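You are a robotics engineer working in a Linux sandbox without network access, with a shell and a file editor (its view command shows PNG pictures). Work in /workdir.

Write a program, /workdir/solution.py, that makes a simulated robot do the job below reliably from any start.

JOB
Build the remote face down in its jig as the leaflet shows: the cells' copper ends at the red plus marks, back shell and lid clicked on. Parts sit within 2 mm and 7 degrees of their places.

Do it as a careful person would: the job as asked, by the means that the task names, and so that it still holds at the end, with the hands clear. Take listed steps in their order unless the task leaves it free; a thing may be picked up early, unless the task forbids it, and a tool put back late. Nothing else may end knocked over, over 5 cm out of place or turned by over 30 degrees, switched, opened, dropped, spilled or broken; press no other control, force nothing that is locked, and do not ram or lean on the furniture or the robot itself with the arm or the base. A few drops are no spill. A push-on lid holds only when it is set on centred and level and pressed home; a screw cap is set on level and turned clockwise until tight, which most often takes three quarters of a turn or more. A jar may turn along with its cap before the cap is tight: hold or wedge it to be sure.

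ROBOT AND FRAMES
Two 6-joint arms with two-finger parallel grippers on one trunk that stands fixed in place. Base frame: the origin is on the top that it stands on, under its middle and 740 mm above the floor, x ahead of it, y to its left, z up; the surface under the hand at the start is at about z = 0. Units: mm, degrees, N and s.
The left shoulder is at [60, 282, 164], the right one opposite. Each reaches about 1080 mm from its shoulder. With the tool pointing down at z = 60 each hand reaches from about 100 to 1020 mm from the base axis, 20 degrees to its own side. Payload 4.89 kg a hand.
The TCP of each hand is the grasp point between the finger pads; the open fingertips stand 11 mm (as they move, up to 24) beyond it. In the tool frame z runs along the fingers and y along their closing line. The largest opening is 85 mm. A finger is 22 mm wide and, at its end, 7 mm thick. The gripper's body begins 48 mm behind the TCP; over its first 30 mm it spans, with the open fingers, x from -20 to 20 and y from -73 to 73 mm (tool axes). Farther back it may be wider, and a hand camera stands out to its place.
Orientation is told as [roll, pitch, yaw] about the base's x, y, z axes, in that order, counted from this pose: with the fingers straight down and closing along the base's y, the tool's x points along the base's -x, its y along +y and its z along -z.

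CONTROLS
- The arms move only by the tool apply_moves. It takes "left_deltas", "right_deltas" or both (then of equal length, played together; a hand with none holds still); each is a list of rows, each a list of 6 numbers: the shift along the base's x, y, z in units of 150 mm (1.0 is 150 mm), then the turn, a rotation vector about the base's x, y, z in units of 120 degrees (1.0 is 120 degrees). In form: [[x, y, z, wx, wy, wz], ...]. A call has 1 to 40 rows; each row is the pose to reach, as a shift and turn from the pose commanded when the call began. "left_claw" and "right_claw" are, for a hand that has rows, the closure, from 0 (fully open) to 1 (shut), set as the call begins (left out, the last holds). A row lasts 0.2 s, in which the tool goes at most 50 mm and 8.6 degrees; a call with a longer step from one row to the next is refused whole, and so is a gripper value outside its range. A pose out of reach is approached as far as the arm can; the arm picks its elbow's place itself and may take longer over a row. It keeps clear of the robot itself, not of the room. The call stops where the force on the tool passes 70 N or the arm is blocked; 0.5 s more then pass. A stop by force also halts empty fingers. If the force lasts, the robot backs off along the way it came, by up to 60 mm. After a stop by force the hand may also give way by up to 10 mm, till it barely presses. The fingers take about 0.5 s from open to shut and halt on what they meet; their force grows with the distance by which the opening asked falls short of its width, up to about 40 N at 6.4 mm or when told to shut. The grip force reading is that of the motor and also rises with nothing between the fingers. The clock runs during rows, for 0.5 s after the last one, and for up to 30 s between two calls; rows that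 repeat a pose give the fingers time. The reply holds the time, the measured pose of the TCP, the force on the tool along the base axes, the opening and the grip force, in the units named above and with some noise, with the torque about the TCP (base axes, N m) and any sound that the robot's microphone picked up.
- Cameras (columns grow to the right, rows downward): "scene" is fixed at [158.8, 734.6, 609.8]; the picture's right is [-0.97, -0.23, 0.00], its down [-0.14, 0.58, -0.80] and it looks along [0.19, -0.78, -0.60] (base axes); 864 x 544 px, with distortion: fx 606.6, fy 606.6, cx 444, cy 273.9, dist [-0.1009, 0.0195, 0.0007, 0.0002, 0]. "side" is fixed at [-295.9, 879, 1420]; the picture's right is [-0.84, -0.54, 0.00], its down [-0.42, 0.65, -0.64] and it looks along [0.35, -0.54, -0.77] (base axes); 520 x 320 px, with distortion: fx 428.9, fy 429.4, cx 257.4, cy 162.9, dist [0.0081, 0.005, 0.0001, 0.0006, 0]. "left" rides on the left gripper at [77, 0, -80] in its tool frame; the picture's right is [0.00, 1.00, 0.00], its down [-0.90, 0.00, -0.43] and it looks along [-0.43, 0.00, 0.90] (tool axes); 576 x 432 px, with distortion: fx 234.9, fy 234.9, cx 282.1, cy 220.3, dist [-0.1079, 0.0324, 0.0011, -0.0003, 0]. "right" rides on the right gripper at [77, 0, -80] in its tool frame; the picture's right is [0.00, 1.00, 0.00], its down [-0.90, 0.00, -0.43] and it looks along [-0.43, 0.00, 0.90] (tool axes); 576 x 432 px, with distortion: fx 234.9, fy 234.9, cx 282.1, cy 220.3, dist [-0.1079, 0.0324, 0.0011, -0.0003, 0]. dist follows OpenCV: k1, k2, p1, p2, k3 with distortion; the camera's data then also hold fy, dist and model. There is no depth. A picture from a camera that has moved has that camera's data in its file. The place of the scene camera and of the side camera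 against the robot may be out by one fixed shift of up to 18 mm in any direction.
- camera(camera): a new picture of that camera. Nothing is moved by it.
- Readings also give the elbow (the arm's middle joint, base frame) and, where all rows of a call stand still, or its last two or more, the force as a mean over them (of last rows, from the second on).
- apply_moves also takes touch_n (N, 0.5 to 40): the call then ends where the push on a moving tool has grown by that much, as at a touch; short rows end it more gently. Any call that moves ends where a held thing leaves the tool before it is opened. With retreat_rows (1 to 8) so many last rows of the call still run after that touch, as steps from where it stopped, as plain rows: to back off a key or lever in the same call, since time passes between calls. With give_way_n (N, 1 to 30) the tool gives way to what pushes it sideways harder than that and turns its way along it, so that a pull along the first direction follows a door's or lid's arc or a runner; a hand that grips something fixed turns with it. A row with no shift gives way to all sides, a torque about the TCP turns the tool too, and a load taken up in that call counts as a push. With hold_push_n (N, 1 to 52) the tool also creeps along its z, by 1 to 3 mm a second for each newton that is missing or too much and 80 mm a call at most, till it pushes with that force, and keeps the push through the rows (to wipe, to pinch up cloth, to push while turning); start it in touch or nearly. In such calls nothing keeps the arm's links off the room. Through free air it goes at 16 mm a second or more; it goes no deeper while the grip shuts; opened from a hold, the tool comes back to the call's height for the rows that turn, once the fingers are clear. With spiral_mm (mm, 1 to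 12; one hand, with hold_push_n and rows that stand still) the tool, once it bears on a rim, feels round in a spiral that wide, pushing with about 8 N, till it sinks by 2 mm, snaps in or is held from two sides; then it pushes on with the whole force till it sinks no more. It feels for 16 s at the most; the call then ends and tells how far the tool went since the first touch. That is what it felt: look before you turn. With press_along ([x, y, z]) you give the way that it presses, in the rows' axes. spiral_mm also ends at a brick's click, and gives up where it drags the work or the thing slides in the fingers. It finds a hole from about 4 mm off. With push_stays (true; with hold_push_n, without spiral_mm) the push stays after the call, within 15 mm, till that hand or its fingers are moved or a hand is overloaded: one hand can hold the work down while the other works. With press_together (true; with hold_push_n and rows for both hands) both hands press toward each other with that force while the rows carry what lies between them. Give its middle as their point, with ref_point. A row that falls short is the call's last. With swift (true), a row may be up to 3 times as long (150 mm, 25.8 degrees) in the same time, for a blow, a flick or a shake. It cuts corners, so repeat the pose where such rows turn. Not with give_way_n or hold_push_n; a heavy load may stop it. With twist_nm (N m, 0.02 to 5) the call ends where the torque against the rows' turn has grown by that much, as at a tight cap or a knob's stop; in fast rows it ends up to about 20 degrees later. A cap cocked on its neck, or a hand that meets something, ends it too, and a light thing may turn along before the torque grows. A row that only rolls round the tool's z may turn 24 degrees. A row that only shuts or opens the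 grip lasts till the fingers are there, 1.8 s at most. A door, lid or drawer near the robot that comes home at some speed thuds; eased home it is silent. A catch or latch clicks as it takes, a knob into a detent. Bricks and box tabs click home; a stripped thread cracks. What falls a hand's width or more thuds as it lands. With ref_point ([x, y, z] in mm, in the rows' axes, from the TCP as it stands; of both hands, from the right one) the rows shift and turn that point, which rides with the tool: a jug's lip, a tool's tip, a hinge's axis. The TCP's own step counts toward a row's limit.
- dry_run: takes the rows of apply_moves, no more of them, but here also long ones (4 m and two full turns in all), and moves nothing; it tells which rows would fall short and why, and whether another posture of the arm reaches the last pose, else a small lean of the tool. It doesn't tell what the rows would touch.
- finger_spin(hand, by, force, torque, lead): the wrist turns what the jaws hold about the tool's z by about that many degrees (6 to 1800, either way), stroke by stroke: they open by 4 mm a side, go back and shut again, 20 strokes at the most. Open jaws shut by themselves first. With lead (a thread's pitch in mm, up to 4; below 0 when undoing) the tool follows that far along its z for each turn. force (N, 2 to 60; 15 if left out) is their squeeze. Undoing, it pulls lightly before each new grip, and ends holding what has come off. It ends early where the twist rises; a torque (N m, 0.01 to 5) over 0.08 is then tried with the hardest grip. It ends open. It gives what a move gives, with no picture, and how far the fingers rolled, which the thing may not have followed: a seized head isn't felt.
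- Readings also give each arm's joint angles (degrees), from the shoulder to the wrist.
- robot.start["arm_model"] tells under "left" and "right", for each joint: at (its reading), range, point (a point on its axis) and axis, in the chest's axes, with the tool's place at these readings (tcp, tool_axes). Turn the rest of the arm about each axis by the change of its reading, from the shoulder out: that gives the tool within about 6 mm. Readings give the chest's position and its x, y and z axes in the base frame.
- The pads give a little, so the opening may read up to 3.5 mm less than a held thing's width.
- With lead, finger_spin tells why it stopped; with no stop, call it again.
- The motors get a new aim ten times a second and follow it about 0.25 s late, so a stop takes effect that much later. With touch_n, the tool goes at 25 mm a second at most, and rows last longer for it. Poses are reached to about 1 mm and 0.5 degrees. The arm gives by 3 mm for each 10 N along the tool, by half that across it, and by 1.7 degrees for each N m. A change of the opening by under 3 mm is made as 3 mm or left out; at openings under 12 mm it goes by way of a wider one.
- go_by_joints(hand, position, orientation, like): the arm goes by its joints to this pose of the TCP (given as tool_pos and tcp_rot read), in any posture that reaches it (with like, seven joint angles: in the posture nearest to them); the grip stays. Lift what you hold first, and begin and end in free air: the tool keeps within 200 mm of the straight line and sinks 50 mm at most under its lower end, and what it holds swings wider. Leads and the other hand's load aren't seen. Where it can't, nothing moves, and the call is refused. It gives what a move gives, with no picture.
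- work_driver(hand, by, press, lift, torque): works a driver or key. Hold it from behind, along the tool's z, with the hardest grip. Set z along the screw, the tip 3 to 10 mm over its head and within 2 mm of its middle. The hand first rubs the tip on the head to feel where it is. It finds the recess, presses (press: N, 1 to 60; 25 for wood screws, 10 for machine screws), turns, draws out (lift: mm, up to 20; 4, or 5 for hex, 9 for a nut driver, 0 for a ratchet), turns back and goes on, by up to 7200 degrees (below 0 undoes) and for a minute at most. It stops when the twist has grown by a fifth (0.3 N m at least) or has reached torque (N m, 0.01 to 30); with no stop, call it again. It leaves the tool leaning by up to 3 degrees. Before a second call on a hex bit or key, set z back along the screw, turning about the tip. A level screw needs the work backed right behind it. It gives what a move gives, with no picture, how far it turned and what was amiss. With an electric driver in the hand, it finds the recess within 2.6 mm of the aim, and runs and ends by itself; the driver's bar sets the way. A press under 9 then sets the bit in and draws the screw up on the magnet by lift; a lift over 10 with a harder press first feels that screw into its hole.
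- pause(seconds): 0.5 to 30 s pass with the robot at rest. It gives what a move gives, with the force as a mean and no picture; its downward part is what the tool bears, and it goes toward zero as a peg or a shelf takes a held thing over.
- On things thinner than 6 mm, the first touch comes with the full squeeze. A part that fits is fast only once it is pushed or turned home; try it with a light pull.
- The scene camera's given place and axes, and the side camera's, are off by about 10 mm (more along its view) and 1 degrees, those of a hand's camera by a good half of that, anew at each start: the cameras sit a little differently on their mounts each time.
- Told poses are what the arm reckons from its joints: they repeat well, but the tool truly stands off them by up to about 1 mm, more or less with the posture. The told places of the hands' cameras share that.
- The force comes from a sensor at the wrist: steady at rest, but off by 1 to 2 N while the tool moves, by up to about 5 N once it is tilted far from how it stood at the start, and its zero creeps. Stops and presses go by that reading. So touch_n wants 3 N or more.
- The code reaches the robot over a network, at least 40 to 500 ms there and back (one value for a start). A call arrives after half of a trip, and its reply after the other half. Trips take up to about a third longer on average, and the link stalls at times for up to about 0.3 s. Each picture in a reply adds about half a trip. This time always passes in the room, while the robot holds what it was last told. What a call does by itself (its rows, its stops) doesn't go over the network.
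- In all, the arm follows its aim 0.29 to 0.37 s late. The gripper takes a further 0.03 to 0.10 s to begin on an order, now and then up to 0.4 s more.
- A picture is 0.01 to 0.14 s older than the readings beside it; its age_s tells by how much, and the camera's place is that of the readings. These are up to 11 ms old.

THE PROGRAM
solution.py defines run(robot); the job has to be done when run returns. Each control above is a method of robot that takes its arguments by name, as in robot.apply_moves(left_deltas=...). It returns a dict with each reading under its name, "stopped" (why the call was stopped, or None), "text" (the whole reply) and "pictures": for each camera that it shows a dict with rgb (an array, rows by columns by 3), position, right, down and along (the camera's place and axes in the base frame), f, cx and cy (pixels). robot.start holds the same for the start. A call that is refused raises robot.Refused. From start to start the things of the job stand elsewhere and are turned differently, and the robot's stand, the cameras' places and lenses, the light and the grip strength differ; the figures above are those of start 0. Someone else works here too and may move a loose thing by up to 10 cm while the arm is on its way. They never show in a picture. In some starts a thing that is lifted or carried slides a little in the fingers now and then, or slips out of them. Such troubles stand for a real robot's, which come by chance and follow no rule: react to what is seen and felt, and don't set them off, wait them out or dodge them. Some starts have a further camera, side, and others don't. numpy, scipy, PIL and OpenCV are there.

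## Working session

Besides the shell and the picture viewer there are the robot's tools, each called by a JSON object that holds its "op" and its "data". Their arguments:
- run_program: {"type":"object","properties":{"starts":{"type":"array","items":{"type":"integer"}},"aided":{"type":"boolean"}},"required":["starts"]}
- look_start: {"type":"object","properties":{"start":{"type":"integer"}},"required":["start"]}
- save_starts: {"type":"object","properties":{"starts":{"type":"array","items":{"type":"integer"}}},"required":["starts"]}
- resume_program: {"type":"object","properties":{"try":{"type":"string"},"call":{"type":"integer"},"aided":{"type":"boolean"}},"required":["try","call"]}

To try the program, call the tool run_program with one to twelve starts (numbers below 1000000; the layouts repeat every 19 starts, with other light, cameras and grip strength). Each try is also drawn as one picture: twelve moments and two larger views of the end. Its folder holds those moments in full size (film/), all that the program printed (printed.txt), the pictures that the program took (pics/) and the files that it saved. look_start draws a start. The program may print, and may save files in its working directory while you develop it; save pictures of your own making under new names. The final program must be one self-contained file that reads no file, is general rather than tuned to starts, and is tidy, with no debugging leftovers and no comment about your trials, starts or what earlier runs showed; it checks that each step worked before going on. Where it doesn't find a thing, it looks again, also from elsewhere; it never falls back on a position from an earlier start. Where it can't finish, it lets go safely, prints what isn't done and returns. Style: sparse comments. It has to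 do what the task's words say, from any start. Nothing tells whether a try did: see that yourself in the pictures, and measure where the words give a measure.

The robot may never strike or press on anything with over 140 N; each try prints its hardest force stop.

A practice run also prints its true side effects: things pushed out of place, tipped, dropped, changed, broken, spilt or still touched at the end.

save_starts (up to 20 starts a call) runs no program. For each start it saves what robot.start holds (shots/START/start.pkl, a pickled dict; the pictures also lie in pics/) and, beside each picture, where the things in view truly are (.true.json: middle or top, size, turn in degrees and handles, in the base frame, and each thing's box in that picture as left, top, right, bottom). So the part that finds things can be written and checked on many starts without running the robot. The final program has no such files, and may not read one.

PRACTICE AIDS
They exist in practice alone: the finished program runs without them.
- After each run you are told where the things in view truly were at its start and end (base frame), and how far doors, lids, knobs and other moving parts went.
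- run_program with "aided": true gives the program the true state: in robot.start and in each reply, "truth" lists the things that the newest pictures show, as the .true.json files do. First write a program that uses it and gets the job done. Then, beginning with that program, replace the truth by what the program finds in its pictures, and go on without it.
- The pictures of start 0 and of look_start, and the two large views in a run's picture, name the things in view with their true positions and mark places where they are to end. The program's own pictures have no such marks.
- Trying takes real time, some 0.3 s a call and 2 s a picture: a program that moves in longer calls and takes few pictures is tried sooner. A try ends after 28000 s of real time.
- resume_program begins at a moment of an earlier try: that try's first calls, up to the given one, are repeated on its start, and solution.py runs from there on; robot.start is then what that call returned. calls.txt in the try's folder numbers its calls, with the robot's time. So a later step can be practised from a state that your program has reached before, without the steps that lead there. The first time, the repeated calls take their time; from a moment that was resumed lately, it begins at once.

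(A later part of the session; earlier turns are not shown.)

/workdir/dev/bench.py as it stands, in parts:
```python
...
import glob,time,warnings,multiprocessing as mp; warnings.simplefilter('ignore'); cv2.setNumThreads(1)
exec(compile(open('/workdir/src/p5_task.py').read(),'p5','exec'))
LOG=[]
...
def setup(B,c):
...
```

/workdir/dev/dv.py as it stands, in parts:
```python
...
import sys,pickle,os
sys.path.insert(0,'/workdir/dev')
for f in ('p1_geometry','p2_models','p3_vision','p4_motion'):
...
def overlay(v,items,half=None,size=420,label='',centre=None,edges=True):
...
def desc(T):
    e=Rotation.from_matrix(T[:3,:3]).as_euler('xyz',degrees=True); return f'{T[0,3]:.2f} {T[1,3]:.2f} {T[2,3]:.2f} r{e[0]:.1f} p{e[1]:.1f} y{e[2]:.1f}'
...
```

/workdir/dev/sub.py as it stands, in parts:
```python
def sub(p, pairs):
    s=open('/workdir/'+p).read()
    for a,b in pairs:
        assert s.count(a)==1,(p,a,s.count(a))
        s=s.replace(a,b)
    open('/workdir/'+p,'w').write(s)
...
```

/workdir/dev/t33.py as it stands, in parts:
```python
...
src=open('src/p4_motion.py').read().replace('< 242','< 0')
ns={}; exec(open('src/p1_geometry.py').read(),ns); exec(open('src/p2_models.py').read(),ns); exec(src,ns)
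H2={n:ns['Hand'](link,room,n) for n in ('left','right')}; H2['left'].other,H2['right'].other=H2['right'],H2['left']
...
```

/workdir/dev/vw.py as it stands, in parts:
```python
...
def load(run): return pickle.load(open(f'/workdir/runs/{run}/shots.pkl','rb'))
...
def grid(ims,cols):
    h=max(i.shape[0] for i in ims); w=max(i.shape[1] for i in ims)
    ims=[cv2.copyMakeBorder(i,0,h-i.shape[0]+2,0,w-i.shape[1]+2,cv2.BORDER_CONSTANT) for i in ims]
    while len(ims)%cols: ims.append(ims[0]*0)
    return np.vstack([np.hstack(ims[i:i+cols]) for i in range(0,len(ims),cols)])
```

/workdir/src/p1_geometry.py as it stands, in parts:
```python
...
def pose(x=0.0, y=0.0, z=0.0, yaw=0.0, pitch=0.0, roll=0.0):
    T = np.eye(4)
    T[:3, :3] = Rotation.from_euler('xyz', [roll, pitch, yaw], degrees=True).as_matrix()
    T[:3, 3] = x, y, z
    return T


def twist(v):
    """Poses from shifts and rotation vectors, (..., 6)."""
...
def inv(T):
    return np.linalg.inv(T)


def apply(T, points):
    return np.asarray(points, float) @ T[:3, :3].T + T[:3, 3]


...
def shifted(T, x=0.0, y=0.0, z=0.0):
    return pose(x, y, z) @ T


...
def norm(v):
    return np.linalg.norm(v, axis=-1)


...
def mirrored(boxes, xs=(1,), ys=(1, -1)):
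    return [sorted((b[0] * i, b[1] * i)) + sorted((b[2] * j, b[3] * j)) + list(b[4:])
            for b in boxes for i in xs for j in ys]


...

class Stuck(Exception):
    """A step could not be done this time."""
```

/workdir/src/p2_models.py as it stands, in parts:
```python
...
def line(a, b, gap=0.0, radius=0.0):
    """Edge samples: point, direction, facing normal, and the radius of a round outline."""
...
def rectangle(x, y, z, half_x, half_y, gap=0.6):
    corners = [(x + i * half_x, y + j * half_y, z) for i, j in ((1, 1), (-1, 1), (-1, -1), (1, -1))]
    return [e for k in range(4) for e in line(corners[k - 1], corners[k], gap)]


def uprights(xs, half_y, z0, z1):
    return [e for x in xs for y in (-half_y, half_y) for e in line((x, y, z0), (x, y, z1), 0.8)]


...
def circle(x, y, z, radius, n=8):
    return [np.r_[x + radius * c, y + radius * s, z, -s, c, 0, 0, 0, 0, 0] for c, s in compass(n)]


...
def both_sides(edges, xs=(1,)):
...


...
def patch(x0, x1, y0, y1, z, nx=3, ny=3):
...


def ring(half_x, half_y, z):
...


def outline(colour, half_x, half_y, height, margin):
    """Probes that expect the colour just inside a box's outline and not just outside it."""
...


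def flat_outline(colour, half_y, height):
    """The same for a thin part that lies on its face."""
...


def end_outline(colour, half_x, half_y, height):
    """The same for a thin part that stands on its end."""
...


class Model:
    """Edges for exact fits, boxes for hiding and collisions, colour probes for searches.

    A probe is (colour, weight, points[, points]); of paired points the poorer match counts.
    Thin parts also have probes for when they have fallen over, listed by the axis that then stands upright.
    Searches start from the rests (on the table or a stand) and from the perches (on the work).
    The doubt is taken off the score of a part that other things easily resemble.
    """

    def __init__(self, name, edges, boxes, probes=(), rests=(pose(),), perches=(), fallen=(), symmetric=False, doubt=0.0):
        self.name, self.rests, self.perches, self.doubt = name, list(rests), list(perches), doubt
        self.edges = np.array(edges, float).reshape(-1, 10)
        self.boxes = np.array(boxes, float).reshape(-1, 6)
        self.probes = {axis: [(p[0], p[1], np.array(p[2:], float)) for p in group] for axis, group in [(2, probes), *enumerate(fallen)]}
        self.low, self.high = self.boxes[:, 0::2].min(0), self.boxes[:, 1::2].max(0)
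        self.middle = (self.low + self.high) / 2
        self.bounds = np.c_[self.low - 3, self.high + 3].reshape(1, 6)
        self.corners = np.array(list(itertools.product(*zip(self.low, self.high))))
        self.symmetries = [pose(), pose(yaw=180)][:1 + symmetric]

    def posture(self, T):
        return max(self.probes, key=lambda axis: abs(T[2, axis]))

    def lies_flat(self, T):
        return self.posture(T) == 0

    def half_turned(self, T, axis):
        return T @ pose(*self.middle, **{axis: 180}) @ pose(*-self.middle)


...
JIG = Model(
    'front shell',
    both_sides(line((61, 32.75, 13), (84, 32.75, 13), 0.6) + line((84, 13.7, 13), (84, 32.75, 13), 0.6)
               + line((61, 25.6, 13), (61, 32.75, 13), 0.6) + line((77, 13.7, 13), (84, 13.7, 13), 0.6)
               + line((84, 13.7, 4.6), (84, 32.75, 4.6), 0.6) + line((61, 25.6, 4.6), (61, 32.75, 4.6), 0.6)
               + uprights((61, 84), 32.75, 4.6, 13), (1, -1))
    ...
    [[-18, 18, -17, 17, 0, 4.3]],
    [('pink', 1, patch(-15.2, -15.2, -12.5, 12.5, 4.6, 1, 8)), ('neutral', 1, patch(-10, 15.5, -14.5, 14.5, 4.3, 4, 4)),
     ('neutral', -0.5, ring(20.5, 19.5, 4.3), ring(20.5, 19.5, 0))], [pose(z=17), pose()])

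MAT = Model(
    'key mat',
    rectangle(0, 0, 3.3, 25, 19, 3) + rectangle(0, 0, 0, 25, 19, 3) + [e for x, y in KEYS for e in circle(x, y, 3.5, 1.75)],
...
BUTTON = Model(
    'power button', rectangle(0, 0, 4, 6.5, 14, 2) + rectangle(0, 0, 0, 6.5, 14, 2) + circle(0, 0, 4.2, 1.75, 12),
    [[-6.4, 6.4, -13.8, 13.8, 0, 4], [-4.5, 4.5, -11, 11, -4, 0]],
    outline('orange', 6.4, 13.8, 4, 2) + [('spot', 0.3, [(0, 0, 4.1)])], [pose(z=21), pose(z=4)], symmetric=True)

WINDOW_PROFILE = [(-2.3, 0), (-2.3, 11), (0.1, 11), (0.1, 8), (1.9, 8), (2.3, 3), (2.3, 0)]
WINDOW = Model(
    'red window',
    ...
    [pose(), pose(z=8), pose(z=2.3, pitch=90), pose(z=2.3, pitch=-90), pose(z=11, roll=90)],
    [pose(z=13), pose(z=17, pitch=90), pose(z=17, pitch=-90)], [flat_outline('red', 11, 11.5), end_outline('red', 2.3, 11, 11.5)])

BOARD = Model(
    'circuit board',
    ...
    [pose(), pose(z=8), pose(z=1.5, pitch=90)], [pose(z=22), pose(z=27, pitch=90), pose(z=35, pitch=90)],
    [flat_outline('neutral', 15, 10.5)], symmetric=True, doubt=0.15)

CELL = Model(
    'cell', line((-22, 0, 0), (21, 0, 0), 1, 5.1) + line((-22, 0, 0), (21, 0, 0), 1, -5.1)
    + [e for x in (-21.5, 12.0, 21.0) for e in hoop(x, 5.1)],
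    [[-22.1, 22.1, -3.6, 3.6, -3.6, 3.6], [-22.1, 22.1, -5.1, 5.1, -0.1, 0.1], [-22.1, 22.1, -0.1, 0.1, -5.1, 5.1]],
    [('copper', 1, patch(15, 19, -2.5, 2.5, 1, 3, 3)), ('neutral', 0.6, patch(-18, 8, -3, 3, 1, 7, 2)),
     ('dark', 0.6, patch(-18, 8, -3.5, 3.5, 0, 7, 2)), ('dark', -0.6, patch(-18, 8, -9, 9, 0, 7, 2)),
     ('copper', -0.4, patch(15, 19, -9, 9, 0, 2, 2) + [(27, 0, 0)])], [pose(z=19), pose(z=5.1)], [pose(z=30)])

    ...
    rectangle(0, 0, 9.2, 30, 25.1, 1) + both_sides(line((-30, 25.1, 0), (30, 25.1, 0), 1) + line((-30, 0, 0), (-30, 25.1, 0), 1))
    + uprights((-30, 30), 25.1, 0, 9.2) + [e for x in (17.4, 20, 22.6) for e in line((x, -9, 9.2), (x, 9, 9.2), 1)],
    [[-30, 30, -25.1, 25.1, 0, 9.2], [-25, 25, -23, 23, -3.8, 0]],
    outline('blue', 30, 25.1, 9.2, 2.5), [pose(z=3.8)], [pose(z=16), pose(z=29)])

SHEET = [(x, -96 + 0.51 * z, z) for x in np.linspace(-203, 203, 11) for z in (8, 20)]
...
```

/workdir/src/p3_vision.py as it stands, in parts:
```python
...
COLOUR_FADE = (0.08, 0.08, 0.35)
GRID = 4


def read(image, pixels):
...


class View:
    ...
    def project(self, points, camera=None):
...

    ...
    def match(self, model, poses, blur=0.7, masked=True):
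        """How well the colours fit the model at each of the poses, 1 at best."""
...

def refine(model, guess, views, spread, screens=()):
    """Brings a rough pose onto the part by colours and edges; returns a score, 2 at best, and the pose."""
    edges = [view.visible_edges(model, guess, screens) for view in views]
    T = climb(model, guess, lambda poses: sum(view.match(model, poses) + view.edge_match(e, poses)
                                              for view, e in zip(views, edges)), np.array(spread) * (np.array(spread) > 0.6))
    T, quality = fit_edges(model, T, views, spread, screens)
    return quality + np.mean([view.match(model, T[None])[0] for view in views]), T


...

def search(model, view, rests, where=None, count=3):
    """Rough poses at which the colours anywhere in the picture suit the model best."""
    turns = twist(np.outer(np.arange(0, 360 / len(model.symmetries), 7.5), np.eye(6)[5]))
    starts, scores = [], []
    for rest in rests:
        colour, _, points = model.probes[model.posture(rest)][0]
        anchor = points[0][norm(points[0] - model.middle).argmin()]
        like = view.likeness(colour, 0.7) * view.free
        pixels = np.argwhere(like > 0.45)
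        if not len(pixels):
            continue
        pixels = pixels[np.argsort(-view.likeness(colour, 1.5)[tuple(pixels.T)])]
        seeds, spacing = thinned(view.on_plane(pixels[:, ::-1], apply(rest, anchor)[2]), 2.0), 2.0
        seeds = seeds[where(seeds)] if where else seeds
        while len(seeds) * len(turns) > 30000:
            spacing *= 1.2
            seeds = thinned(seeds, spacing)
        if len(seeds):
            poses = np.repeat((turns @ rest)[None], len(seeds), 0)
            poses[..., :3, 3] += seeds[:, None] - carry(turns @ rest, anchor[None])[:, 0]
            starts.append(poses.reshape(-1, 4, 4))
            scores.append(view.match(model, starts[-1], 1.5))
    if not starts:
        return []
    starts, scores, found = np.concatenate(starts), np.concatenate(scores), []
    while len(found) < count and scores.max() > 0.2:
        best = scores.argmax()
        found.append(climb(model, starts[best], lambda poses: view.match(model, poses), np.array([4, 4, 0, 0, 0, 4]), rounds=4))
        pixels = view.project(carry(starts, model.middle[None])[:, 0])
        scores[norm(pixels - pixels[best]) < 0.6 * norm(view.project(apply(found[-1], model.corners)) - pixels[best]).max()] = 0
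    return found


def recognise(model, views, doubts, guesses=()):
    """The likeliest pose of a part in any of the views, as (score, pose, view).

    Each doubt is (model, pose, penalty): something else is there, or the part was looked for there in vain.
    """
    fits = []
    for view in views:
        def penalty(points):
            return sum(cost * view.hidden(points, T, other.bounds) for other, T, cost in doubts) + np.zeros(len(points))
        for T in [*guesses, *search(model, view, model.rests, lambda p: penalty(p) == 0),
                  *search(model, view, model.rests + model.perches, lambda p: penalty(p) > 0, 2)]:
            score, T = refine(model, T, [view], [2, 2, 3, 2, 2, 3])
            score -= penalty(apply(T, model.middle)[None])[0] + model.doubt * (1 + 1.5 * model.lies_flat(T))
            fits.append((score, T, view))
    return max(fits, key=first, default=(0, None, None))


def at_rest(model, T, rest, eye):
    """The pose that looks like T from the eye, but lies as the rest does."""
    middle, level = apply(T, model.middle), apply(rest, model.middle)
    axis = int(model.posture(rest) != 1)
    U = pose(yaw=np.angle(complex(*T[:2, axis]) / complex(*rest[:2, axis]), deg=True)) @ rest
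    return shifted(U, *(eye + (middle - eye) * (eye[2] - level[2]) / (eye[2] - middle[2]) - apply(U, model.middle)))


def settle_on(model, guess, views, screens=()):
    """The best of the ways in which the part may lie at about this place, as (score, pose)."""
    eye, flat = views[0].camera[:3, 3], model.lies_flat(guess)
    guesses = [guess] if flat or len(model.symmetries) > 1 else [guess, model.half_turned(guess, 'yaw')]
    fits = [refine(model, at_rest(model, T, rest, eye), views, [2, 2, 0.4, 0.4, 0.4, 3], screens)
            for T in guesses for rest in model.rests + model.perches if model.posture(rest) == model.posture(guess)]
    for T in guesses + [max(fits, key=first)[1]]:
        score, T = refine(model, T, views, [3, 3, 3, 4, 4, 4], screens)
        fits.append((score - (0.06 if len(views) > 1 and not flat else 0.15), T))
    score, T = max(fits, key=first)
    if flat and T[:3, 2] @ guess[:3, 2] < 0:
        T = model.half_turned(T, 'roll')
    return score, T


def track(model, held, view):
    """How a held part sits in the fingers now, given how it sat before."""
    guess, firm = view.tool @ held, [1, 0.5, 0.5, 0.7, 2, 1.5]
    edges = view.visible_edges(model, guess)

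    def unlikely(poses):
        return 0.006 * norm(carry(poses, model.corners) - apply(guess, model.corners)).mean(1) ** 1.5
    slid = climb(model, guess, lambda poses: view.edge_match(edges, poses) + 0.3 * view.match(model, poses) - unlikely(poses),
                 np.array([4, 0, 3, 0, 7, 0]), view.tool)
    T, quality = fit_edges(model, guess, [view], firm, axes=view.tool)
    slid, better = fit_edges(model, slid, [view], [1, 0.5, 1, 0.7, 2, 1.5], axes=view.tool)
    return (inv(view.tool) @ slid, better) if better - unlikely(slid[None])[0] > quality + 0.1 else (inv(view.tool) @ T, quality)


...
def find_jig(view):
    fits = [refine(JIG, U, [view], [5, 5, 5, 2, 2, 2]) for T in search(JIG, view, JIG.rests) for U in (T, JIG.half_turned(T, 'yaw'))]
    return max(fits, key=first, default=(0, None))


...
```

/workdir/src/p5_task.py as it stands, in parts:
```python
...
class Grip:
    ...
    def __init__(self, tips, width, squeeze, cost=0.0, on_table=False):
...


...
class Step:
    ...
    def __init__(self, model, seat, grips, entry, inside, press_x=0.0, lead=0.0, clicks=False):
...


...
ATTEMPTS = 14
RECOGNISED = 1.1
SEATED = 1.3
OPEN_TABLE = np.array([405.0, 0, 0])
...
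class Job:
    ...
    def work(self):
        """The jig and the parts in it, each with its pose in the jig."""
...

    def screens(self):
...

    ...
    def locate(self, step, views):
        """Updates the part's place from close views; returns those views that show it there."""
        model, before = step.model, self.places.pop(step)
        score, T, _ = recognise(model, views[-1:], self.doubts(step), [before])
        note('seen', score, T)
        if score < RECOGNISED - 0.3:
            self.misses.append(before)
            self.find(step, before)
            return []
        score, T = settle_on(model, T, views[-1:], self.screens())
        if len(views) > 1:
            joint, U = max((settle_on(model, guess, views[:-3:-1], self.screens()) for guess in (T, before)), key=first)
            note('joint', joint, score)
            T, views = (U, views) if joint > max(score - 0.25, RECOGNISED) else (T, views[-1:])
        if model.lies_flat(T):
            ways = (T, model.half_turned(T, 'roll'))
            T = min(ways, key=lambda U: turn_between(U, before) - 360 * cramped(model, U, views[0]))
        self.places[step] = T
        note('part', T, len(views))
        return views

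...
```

```bash
cd /workdir; cp -r src tmp/src_v020; cat dev/sub.py; cat > /tmp/e1.py <<'E'
import sys; sys.path.insert(0,'/workdir/dev')
from sub import sub
sub('/workdir/src/p2_models.py',[
('''    Thin parts also have probes for when they have fallen over, listed by the axis that then stands upright.
    Searches start from the rests (on the table or a stand) and from the perches (on the work).
''','''    Each posture has its own probes: a thin part may lie flat or stand on its end, others may lie upside down.
    Searches start from the rests (on the table or a stand), the perches (on the work) and, after a fall, the tumbles.
'''),
('''    def __init__(self, name, edges, boxes, probes=(), rests=(pose(),), perches=(), fallen=(), symmetric=False, doubt=0.0):
        self.name, self.rests, self.perches, self.doubt = name, list(rests), list(perches), doubt
''','''    def __init__(self, name, edges, boxes, probes=(), rests=(pose(),), perches=(), tumbles=(), fallen=None, symmetric=False, doubt=0.0):
        self.name, self.rests, self.perches, self.tumbles, self.doubt = name, list(rests), list(perches), list(tumbles), doubt
'''),
('''        self.probes = {axis: [(p[0], p[1], np.array(p[2:], float)) for p in group] for axis, group in [(2, probes), *enumerate(fallen)]}
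''','''        self.probes = {posture: [(p[0], p[1], np.array(p[2:], float)) for p in group]
                       for posture, group in {UPRIGHT: probes, **(fallen or {})}.items()}
'''),
('''        return max(self.probes, key=lambda axis: abs(T[2, axis]))

    def lies_flat(self, T):
        return self.posture(T) == 0
''','''        fit = {UPRIGHT: abs(T[2, 2]), FLAT: abs(T[2, 0]), ON_END: abs(T[2, 1]), OVERTURNED: -2 * T[2, 2] - 0.3}
        return max(self.probes, key=fit.get)

    def lies_flat(self, T):
        return self.posture(T) == FLAT

    def grounded(self, T):
        return shifted(T, z=-apply(T, self.corners)[:, 2].min())
'''),
('''class Model:
''','''UPRIGHT, FLAT, ON_END, OVERTURNED = 'upright', 'flat', 'on end', 'overturned'
UPSIDE_DOWN = pose(pitch=180)


class Model:
'''),
('''    [('pink', 1, patch(-15.2, -15.2, -12.5, 12.5, 4.6, 1, 8)), ('neutral', 1, patch(-10, 15.5, -14.5, 14.5, 4.3, 4, 4)),
     ('neutral', -0.5, ring(20.5, 19.5, 4.3), ring(20.5, 19.5, 0))], [pose(z=17), pose()])
''','''    [('pink', 1, patch(-15.2, -15.2, -12.5, 12.5, 4.6, 1, 8)), ('neutral', 1, patch(-10, 15.5, -14.5, 14.5, 4.3, 4, 4)),
     ('pink', -0.5, patch(-15.2, -15.2, -16, 16, 4.6, 1, 2) + patch(-11, -11, -12, 12, 4.3, 1, 2)),
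     ('spot', -0.4, patch(-9, 13, -12, 12, 4.3, 5, 5)), ('neutral', -0.3, ring(20.5, 19.5, 4.3), ring(20.5, 19.5, 0))],
    [pose(z=17), pose()], [pose(z=12)])
'''),
('''    'power button', rectangle(0, 0, 4, 6.5, 14, 2) + rectangle(0, 0, 0, 6.5, 14, 2) + circle(0, 0, 4.2, 1.75, 12),
''','''    'power button',
    rectangle(0, 0, 4, 6.5, 14, 2) + rectangle(0, 0, 0, 6.5, 14, 2) + rectangle(0, 0, -4, 4.5, 11, 2) + circle(0, 0, 4.2, 1.75, 12),
'''),
('''[('spot', 0.3, [(0, 0, 4.1)])], [pose(z=21), pose(z=4)], symmetric=True)
''','''[('spot', 0.3, [(0, 0, 4.1)])], [pose(z=21), pose(z=4)],
    tumbles=[UPSIDE_DOWN, pose(pitch=70)], symmetric=True,
    fallen={OVERTURNED: outline('orange', 6.4, 13.8, 4, 2) + [('orange', 0.3, *[[p] for p in patch(-2.5, 2.5, -2.5, 2.5, -2, 3, 3)])]})
'''),
('''pose(z=17, pitch=-90)], [flat_outline('red', 11, 11.5), end_outline('red', 2.3, 11, 11.5)])
''','''pose(z=17, pitch=-90)],
    fallen={FLAT: flat_outline('red', 11, 11.5), ON_END: end_outline('red', 2.3, 11, 11.5)})
'''),
('''    [flat_outline('neutral', 15, 10.5)], symmetric=True, doubt=0.15)
''','''    fallen={FLAT: flat_outline('neutral', 15, 10.5)}, symmetric=True, doubt=0.15)
'''),
('''    + uprights((-30, 30), 25.1, 0, 9.2) + [e for x in (17.4, 20, 22.6) for e in line((x, -9, 9.2), (x, 9, 9.2), 1)],
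    [[-30, 30, -25.1, 25.1, 0, 9.2], [-25, 25, -23, 23, -3.8, 0]],
    outline('blue', 30, 25.1, 9.2, 2.5), [pose(z=3.8)], [pose(z=16), pose(z=29)])
''','''    + both_sides(line((-28, 23.1, 0), (30, 23.1, 0), 1) + line((-28, 0, 0), (-28, 23.1, 0), 1) + line((30, 0, 7.2), (30, 23.1, 7.2), 1))
    + uprights((-30, 30), 25.1, 0, 9.2) + [e for x in (17.4, 20, 22.6) for e in line((x, -9, 9.2), (x, 9, 9.2), 1)],
    [[-30, 30, -25.1, 25.1, 7.2, 9.2], [-30, -28, -25.1, 25.1, 0, 9.2]]
    + mirrored([[-30, 30, 23.1, 25.1, 0, 9.2], [-12, 12, 21.9, 23.1, -3.8, 9.2]]),
    outline('blue', 30, 25.1, 9.2, 2.5), [pose(z=3.8)], [pose(z=16), pose(z=29)], [UPSIDE_DOWN],
    {OVERTURNED: outline('blue', 30, 25.1, 9.2, 2.5)})
'''),
])
sub('/workdir/src/p3_vision.py',[
('''def search(model, view, rests, where=None, count=3):
    """Rough poses at which the colours anywhere in the picture suit the model best."""
    turns = twist(np.outer(np.arange(0, 360 / len(model.symmetries), 7.5), np.eye(6)[5]))
    starts, scores = [], []
    for rest in rests:
''','''def colour_match(model, views, poses, blur=0.7):
    return sum(view.match(model, poses, blur) for view in views) / len(views)


def search(model, views, rests, where=None, count=3, effort=30000):
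    """Rough poses, anywhere in the first view, at which the colours suit the model best."""
    turns = twist(np.outer(np.arange(0, 360 / len(model.symmetries), 7.5), np.eye(6)[5]))
    view, starts, scores = views[0], [], []
    for rest in rests:
'''),
('len(seeds) * len(turns) > 30000','len(seeds) * len(turns) > effort'),
('scores.append(view.match(model, starts[-1], 1.5))','scores.append(colour_match(model, views, starts[-1], 1.5))'),
('lambda poses: view.match(model, poses), np.array([4, 4, 0, 0, 0, 4])','functools.partial(colour_match, model, views), np.array([4, 4, 0, 0, 0, 4])'),
('*search(model, view, model.rests, lambda','*search(model, [view], model.rests, lambda'),
('*search(model, view, model.rests + model.perches','*search(model, [view], model.rests + model.perches'),
('for T in search(JIG, view, JIG.rests)','for T in search(JIG, [view], JIG.rests)'),
('axis = int(model.posture(rest) != 1)','axis = int(model.posture(rest) != ON_END)'),
('''def track(model, held, view):
''','''def after_fall(model, guess, views, screens):
    """Fits of a part that lies near the guess, but may have landed at any height, tilted or upside down."""
    view, fits = views[0], []
    middle = view.project(apply(guess, model.middle)[None])
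    reach = 1.5 * norm(view.project(apply(guess, model.corners)) - middle).max()
    lies = {tuple(np.round(rest[2, :3])): rest for rest in model.rests if model.posture(rest) in (model.posture(guess), UPRIGHT)}
    for lie in map(model.grounded, [*lies.values(), *model.tumbles]):
        rough = [T for z in range(0, 36, 4)
                 for T in search(model, views, [shifted(lie, z=z)], lambda p: norm(view.project(p) - middle) < reach, 1, 4000)]
        for T in sorted(rough, key=lambda T: -colour_match(model, views, T[None])[0])[:2]:
            for U in [T, model.half_turned(T, 'yaw')][:3 - len(model.symmetries)]:
                for spread in ([3, 3, 4, 12, 12, 4], [2, 2, 2, 5, 5, 3]):
                    score, U = refine(model, U, views, spread, screens)
                    fits.append((score - 0.06, U))
    return fits


def track(model, held, view):
'''),
('def settle_on(model, guess, views, screens=()):','def settle_on(model, guess, views, screens=(), fallen=False):'),
('''    score, T = max(fits, key=first)
    if flat and''','''    if len(views) > 1 and (fallen or max(fits, key=first)[0] < CONVINCING):
        fits += after_fall(model, guess, views, screens)
    score, T = max(fits, key=first)
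    if flat and'''),
('GRID = 4\n','GRID = 4\nRECOGNISED, CONVINCING = 1.1, 1.5\n'),
])
sub('/workdir/src/p5_task.py',[
('RECOGNISED = 1.1\n',''),
('''            joint, U = max((settle_on(model, guess, views[:-3:-1], self.screens()) for guess in (T, before)), key=first)
''','''            joint, U = max(settle_on(model, T, views[:-3:-1], self.screens(), self.fallen),
                           settle_on(model, before, views[:-3:-1], self.screens()), key=first)
'''),
])
E
python /tmp/e1.py; cd dev; export OMP_NUM_THREADS=1 OPENBLAS_NUM_THREADS=1; time python bench.py "dropped or (run[-2:],call) in [('26',238),('30',444)]"
```

```text
def sub(p, pairs):
    s=open('/workdir/'+p).read()
    for a,b in pairs:
        assert s.count(a)==1,(p,a,s.count(a))
        s=s.replace(a,b)
    open('/workdir/'+p,'w').write(s)
def cut(p,a,b):
    s=open('/workdir/'+p).read(); i=s.index(a); return s[i:s.index(b,i)]
032 312 back sh D [266, -53, 19] -87 22 | [-0.1  0.3 -7.7] y-1 t-21 n2 s1.14
032 341 back sh D [271, -45, 19] -90 22 | [-0.9  0.4 -2.4] y-0 t-8 n2 s1.22
032 357 back sh D [276, -46, 25] -89 90 | lost
725 347 battery D [370, -358, 8] 110 7 | [-1.3  1.1 -1. ] y-0 t0 n2 s1.73
036 706 battery D [360, -55, 6] -73 180 | [ 0.1  0.6 -5.3] y0 t-170 n2 s1.35
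036 754 battery D [405, 93, 6] 90 180 | [-0.   0.3 -2.2] y0 t-179 n2 s1.39
036 809 battery D [405, -84, 6] 90 180 | [ 0.1 -0.  -1.5] y0 t-179 n2 s1.43
036 860 battery D [405, 88, 6] 90 180 | [-1.  -0.6 -4.9] y1 t-168 n2 s1.38
036 880 battery D [394, 56, 6] 90 180 | [-0.6 -0.  -1.9] y-0 t-179 n2 s1.39
036 928 battery D [406, -88, 6] 90 180 | [-0.6  0.2 -6. ] y2 t-169 n2 s1.31
036 947 battery D [371, -98, 6] 91 180 | [-1.5 -0.9 -5.8] y2 t-172 n2 s1.38
036 1013 battery D [418, 67, 6] 91 180 | [-0.6  0.1 -1.9] y0 t-179 n2 s1.41
036 1141 battery D [406, 89, 6] -89 180 | [-0.7  0.2 -1.7] y-0 t-180 n2 s1.49
036 1154 battery D [394, 58, 6] -89 180 | [-0.1  0.6 -2. ] y-0 t-180 n2 s1.33
726 238 cell  [218, -427, 19] -95 9 | [ -2.  -17.9 -13.9] y1 t0 n2 s1.34
726 250 cell D [217, -426, 19] -95 11 | [ -2.4 -20.4 -14. ] y1 t0 n2 s1.41
726 376 cell D [287, -1, 26] -90 11 | [ -22.4 -162.2  -21.3] y74 t0 n2 s1.50
030 444 cell  [263, -320, 19] -96 9 | [1.7 0.  0.4] y1 t0 n2 s1.50
036 516 cell D [288, -8, 32] -87 62 | [  6.9   9.1 -13. ] y11 t0 n1 s1.22
720 213 contact D [479, -365, 2] -169 90 | [ 0.4  0.  -0.5] y0 t-9 n2 s1.47
036 373 contact D [364, -110, 2] 38 90 | [ 1.3  1.4 -0.6] y0 t-0 n2 s1.55
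022 81 display D [284, 24, 17] -118 11 | [13.5 26.7  2.3] y-178 t-11 n1 s0.96
028 80 display D [278, -92, 15] -93 5 | [-0.7  3.1  4.2] y2 t-5 n1 s1.06
028 112 display D [278, -93, 15] -92 5 | [-1.2  1.6  4.1] y-3 t-5 n1 s1.03
722 196 power b D [186, 390, 21] -89 0 | [ 113.8 -508.4  -16.9] y-2 t0 n1 s0.97
022 162 power b D [289, 96, 15] 163 180 | [-0.3  0.2 -4.2] y1 t-177 n2 s1.34
022 192 power b D [290, 96, 15] 163 180 | [ 0.4 -0.1 -4.1] y0 t-179 n2 s1.38
022 230 power b D [292, 94, 15] 165 180 | [ 1.1 -0.4 -4.8] y0 t-157 n2 s1.34
022 256 power b D [293, 93, 15] 168 180 | [-0.1  0.9 -6.1] y1 t-177 n2 s1.25
022 282 power b D [294, 92, 15] 174 180 | [-0.5  0.2 -4.1] y0 t-175 n2 s1.24
022 314 power b D [295, 92, 15] 179 180 | [  2.5   0.5 -11. ] y-0 t-180 n2 s1.48
022 333 power b D [295, 92, 15] -180 180 | [-0.1 -0.7 -4.1] y0 t-175 n2 s1.27
031 124 power b D [271, 67, 4] 80 180 | [-0.   0.  -4.2] y-0 t-179 n2 s1.41
031 191 power b D [278, -107, 15] 89 180 | [-0.1  0.5 -4.9] y2 t-174 n2 s1.42
031 211 power b D [278, -106, 15] 88 180 | [-0.  -0.4 -3.5] y0 t-177 n2 s1.41
031 223 power b D [276, -106, 15] 89 180 | [ 0.9  0.1 -4. ] y-0 t-177 n2 s1.26
031 276 power b D [288, -106, 15] 90 180 | [-0.2 -0.4 -3.8] y-0 t-177 n2 s1.29
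723 153 red win D [400, 254, 11] 163 90 | [ 0.1  0.7 -3.6] y0 t-7 n2 s1.14
38 of 94 mean time 2.3Traceback (most recent call last):
  File "/tmp/e1.py", line 3, in <module>
    sub('/workdir/src/p2_models.py',[
    ~~~^^^^^^^^^^^^^^^^^^^^^^^^^^^^^^
    ('''    Thin parts also have probes for when they have fallen over, listed by the axis that then stands upright.
    ^^^^^^^^^^^^^^^^^^^^^^^^^^^^^^^^^^^^^^^^^^^^^^^^^^^^^^^^^^^^^^^^^^^^^^^^^^^^^^^^^^^^^^^^^^^^^^^^^^^^^^^^^^^^^^^^
    ...<65 lines>...
    '''),
    ^^^^^
    ])
    ^^
  File "/workdir/dev/sub.py", line 2, in sub
    s=open('/workdir/'+p).read()
      ~~~~^^^^^^^^^^^^^^^
FileNotFoundError: [Errno 2] No such file or directory: '/workdir//workdir/src/p2_models.py'

real	2m17.146s
user	3m37.816s
sys	0m2.109s
```

```bash
cd /workdir; sed -i "s#'/workdir/src/#'src/#" /tmp/e1.py; python /tmp/e1.py && cd dev && export OMP_NUM_THREADS=1 OPENBLAS_NUM_THREADS=1 && time python bench.py "(dropped or (run[-2:],call) in [('26',238),('30',444)]) and (run[-2:],call) not in [('26',376),('22',196),('36',809),('36',860),('36',880),('36',928),('36',947),('36',1013),('36',1141),('22',230),('22',256),('22',282),('31',211)]"
```

```text
032 357 back sh D [276, -46, 25] -89 90 | lost
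725 347 battery D [370, -358, 8] 110 7 | [-1.2  1.  -1.1] y-0 t0 n2 s1.65
726 238 cell  [218, -427, 19] -95 9 | [ -1.3 -10.1  -8.9] y0 t0 n2 s1.36
726 250 cell D [217, -426, 19] -95 11 | [ -2.4 -20.4 -14. ] y1 t0 n2 s1.41
030 444 cell  [263, -320, 19] -96 9 | [1.7 0.  0.4] y1 t0 n2 s1.50
036 516 cell D [288, -8, 32] -87 62 | [  6.9   9.1 -13. ] y11 t0 n1 s1.22
720 213 contact D [479, -365, 2] -169 90 | [ 0.6  0.  -1.3] y0 t-12 n2 s1.58
036 373 contact D [364, -110, 2] 38 90 | [ 1.3  1.4 -0.6] y0 t-0 n2 s1.55
022 162 power b D [289, 96, 15] 163 180 | [-0.5  0.3 -1.1] y-0 t-9 n2 s1.67
022 192 power b D [290, 96, 15] 163 180 | [0.1 0.2 0. ] y0 t-8 n2 s1.52
022 314 power b D [295, 92, 15] 179 180 | [  2.5   0.5 -11. ] y-0 t-180 n2 s1.48
022 333 power b D [295, 92, 15] -180 180 | [ 0.1 -0.7  0.5] y-0 t-10 n2 s1.44
031 191 power b D [278, -107, 15] 89 180 | [-0.7  0.8 -0.7] y-0 t-6 n2 s1.48
031 276 power b D [288, -106, 15] 90 180 | [-0.6 -0.2 -0.6] y-1 t-11 n2 s1.49
723 153 red win D [400, 254, 11] 163 90 | [ 0.1  0.7 -3.6] y0 t-7 n2 s1.14
15 of 81 mean time 4.9
real	4m25.053s
user	6m37.994s
sys	0m2.206s
```

```bash
cd /workdir/dev; cat > t39.py <<'E'
import sys; A=sys.argv[1:]; sys.argv=sys.argv[:1]
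from bench import *
ims=[]
for a in A:
    run,call=a.split(':'); B=pickle.load(open(f'../tmp/bench/{run[:3]}_start{run[3:]}.pkl','rb')); c=[c for c in B['cases'] if c['b']['call']==int(call)][0]
    job,step,V=setup(B,c); M=step.model; t=c['truth']; best=[]
    for yaw in (0,180):
        T=pose(*t['centre'],t['yaw']+yaw,0,180*(t['tilt']>170))@pose(*-M.middle)
        best.append(refine(M,T,V[::-1],[1,1,.4,.4,.4,2] if M is not CELL else [1,1,1,4,4,2],job.screens()))
    s,T=max(best,key=first); print(a,'truth fit',round(s,2),desc(T),[v.match(M,T[None])[0].round(2) for v in V])
    job.locate(step,V[:1]); job.locate(step,V); U=job.places[step]; print('   found',[(w[0],round(w[1],2)) for w in LOG if w[0] in('seen','joint')],desc(U),[v.match(M,U[None])[0].round(2) for v in V]); LOG.clear()
    ims+=[overlay(v,[(M,T)],50,340,a) for v in V]
cv2.imwrite('../tmp/a.png',grid(ims,4))
E
OMP_NUM_THREADS=1 python t39.py 01726:238 02036:516 02022:314 02022:333
```

```text
01726:238 truth fit 1.31 217.76 -428.60 17.73 r-0.4 p-0.2 y-95.0 [np.float32(0.69), np.float32(0.65)]
   found [('seen', np.float64(1.46)), ('seen', np.float64(1.45)), ('joint', np.float32(1.36))] 216.66 -437.11 10.12 r6.6 p-4.4 y-94.7 [np.float32(0.74), np.float32(0.73)]
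02036:516 truth fit 1.22 287.38 -8.27 32.94 r-0.6 p-16.9 y-85.3 [np.float32(0.72), np.float32(0.62)]
   found [('seen', np.float64(1.0)), ('seen', np.float64(0.93)), ('joint', np.float32(1.22))] 294.90 1.12 19.03 r0.0 p-0.0 y-76.0 [np.float32(0.22), np.float32(0.7)]
02022:314 truth fit 1.54 294.97 91.61 15.16 r-179.9 p-0.1 y178.8 [np.float32(0.99), np.float32(0.96)]
   found [('seen', np.float64(1.25)), ('seen', np.float64(1.15)), ('joint', np.float32(1.48))] 297.50 92.54 4.00 r-0.0 p-0.0 y-1.2 [np.float32(0.36), np.float32(0.72)]
02022:333 truth fit 1.5 295.31 91.42 15.11 r-179.9 p-0.0 y-179.7 [np.float32(0.99), np.float32(0.98)]
   found [('seen', np.float64(1.22)), ('seen', np.float64(1.16)), ('joint', np.float32(1.44))] 295.15 91.27 15.49 r180.0 p10.2 y179.8 [np.float32(0.96), np.float32(1.0)]
```

View /workdir/tmp/a.png

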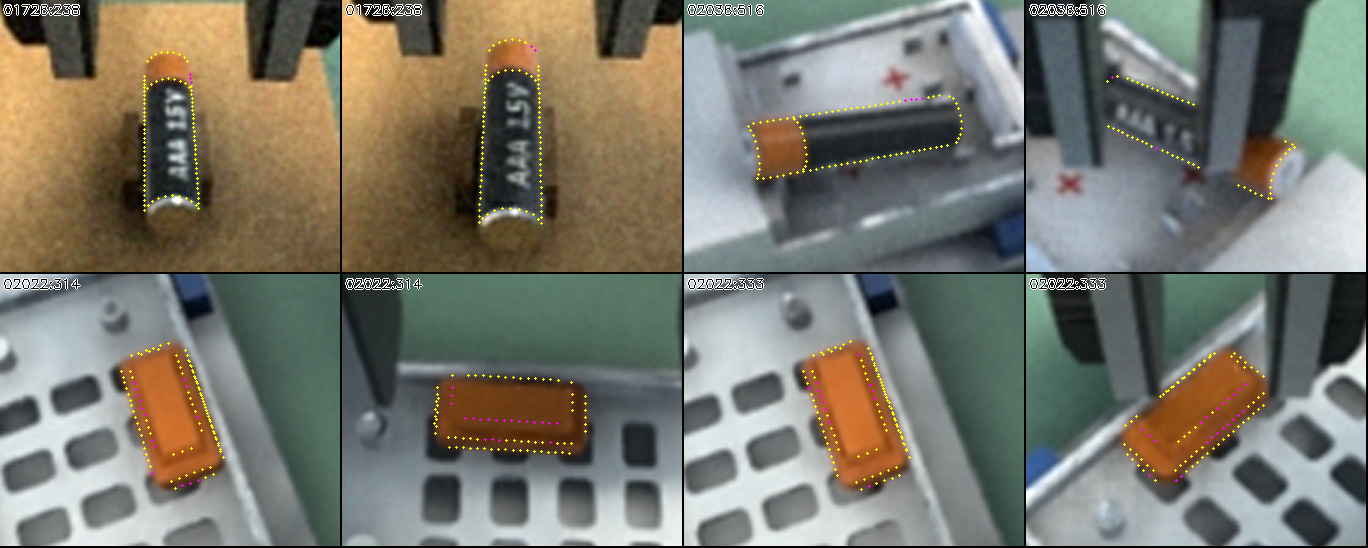

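```bash
cd /workdir; cat > /tmp/e2.py <<'E'
import sys; sys.path.insert(0,'/workdir/dev')
from sub import sub,cut
sub('src/p1_geometry.py',[
('''class Stuck(''','''def lift_over(points, things, margin=0.4):
    """How far the points have to be raised to clear the things, each given as (boxes, level pose)."""
    height = 0.0
    for boxes, T in things:
        p = apply(inv(T), points)[:, None]
        over = ((p[..., :2] > boxes[:, [0, 2]] - margin) & (p[..., :2] < boxes[:, [1, 3]] + margin)).all(2)
        height = max(height, (over * (boxes[:, 5] - p[..., 2])).max())
    return height


class Stuck('''),
])
sub('src/p2_models.py',[
('''[(27, 0, 0)])], [pose(z=19)''','''[(27, 0, 0)]), ('dark', -0.2, patch(-28, -28, -2, 2, 0, 1, 3))],
    [pose(z=19)'''),
])
sub('src/p3_vision.py',[
('''    return quality + np.mean([view.match(model, T[None])[0] for view in views]), T
''','''    sunk = max(-1 - apply(T, model.corners)[:, 2].min(),
               lift_over(apply(T, model.middle)[None], [(other.boxes, at) for other, at in screens], 0))
    return quality + colour_match(model, views, T[None])[0] - 0.1 * np.clip(sunk - 1, 0, 5), T
'''),
('''def colour_match(model, views, poses, blur=0.7):
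    return sum(view.match(model, poses, blur) for view in views) / len(views)


''',''),
('''def refine(''','''def colour_match(model, views, poses, blur=0.7):
    return sum(view.match(model, poses, blur) for view in views) / len(views)


def refine('''),
('''                for spread in ([3, 3, 4, 12, 12, 4], [2, 2, 2, 5, 5, 3]):
                    score, U = refine(model, U, views, spread, screens)
                    fits.append((score - 0.06, U))
''','''                for spread, doubt in (([2, 2, 3, 0.2, 0.2, 3], 0.02), ([3, 3, 4, 12, 12, 4], 0.08), ([2, 2, 2, 5, 5, 3], 0.08)):
                    score, U = refine(model, U, views, spread, screens)
                    fits.append((score - doubt, U))
'''),
])
E
python /tmp/e2.py && cd dev && export OMP_NUM_THREADS=1 OPENBLAS_NUM_THREADS=1 && time timeout 570 python bench.py "(run[-2:],call) not in [('26',376),('22',196),('36',809),('36',860),('36',880),('36',928),('36',947),('36',1013),('36',1141),('22',230),('22',256),('22',282),('31',211)]"
```

```text
032 357 back sh D [276, -46, 25] -89 90 | lost
725 347 battery D [370, -358, 8] 110 7 | [-1.2  1.  -1.1] y-0 t0 n2 s1.52
726 238 cell  [218, -427, 19] -95 9 | [ -1.5 -11.8  -9.1] y1 t0 n2 s1.35
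726 250 cell D [217, -426, 19] -95 11 | [ -2.4 -20.4 -14. ] y1 t0 n2 s1.41
029 519 cell D [264, -141, 11] 171 58 | [-1.6  1.7  3. ] y1 t0 n2 s1.42
030 444 cell  [263, -320, 19] -96 9 | [1.7 0.  0.4] y1 t0 n2 s1.50
036 516 cell D [288, -8, 32] -87 62 | [  6.9   9.1 -13. ] y11 t0 n1 s1.14
720 213 contact D [479, -365, 2] -169 90 | lost
036 341 contact  [377, -147, 2] -23 90 | lost
036 360 contact D [333, -112, 2] 37 90 | lost
036 373 contact D [364, -110, 2] 38 90 | [ 1.3  1.4 -0.6] y0 t-0 n2 s1.55
723 153 red win D [400, 254, 11] 163 90 | [-0.1  0.9 -2.2] y0 t-0 n2 s1.13
12 of 184 mean time 3.0
real	5m19.217s
user	9m21.778s
sys	0m2.512s
```

```bash
cd /workdir; cat > /tmp/e3.py <<'E'
import sys; sys.path.insert(0,'/workdir/dev')
from sub import sub,cut
sub('src/p3_vision.py',[
('''    sunk = max(-1 - apply(T, model.corners)[:, 2].min(),
               lift_over(apply(T, model.middle)[None], [(other.boxes, at) for other, at in screens], 0))
    return quality + colour_match(model, views, T[None])[0] - 0.1 * np.clip(sunk - 1, 0, 5), T
''','''    return quality + colour_match(model, views, T[None])[0], T
'''),
('''def after_fall(''','''def sunk(model, T, screens):
    """How far the pose has the part's middle inside the table or the work."""
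    middle = apply(T, model.middle)
    return max(-middle[2], lift_over(middle[None], [(other.boxes, at) for other, at in screens], 0))


def after_fall('''),
('''    score, T = max(fits, key=first)
    if flat and''','''    score, T = max(((score - 0.15 * min(sunk(model, T, screens), 4), T) for score, T in fits), key=first)
    if flat and'''),
])
t=open('src/p3_vision.py').read(); i=t.index('def settle_on'); j=t.index('def sunk'); k=t.index('def track(')
t=t[:i]+t[j:k]+t[i:j]+t[k:]; open('src/p3_vision.py','w').write(t)
E
python /tmp/e3.py && cd dev && export OMP_NUM_THREADS=1 OPENBLAS_NUM_THREADS=1 && time ALL=1 timeout 570 python bench.py "(run[-2:],call) in [('20',213),('36',341),('36',360),('22',314),('25',347),('36',516),('29',519),('26',238)]"; python t39.py 02036:516 02029:519 01723:153
```

```text
725 347 battery D [370, -358, 8] 110 7 | [-1.2  1.  -1.1] y-0 t0 n2 s1.65
726 238 cell  [218, -427, 19] -95 9 | [ -1.5 -11.8  -9.1] y1 t0 n2 s1.35
029 519 cell D [264, -141, 11] 171 58 | [-1.6  1.7  3. ] y1 t0 n2 s1.42
036 516 cell D [288, -8, 32] -87 62 | [-0.6 -0.2  1. ] y1 t0 n2 s1.13
720 213 contact D [479, -365, 2] -169 90 | [ 0.6 -0.1 -1.4] y0 t-12 n2 s1.56
036 341 contact  [377, -147, 2] -23 90 | [-0.8  0.3  0.7] y0 t-18 n2 s1.51
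036 360 contact D [333, -112, 2] 37 90 | [-0.5  0.4 -0.3] y0 t-0 n2 s1.52
022 314 power b D [295, 92, 15] 179 180 | [-0.  -0.4  0.2] y-0 t-0 n2 s1.52
5 of 8 mean time 4.7
02036:516 truth fit 1.2 287.38 -8.25 32.93 r0.2 p-16.8 y-85.3 [np.float32(0.68), np.float32(0.63)]
   found [('seen', np.float64(0.95)), ('seen', np.float64(0.93)), ('joint', np.float32(1.13))] 287.45 -8.22 32.96 r-10.9 p-16.8 y-85.5 [np.float32(0.67), np.float32(0.59)]
02029:519 truth fit 1.45 263.04 -139.80 12.80 r5.8 p1.9 y172.5 [np.float32(0.8), np.float32(0.76)]
   found [('seen', np.float64(1.23)), ('seen', np.float64(1.31)), ('joint', np.float32(1.42))] 262.44 -139.34 14.02 r-0.0 p0.0 y172.2 [np.float32(0.78), np.float32(0.75)]
01723:153 truth fit 0.87 400.51 253.40 5.36 r-0.0 p-0.1 y-4.3 [np.float32(0.63), np.float32(0.55)]
   found [('seen', np.float64(1.23)), ('seen', np.float64(1.03)), ('joint', np.float32(1.16))] 401.28 260.47 8.76 r-90.0 p0.1 y166.3 [np.float32(0.59), np.float32(0.45)]
real	0m23.817s
user	0m37.821s
sys	0m0.592s
```

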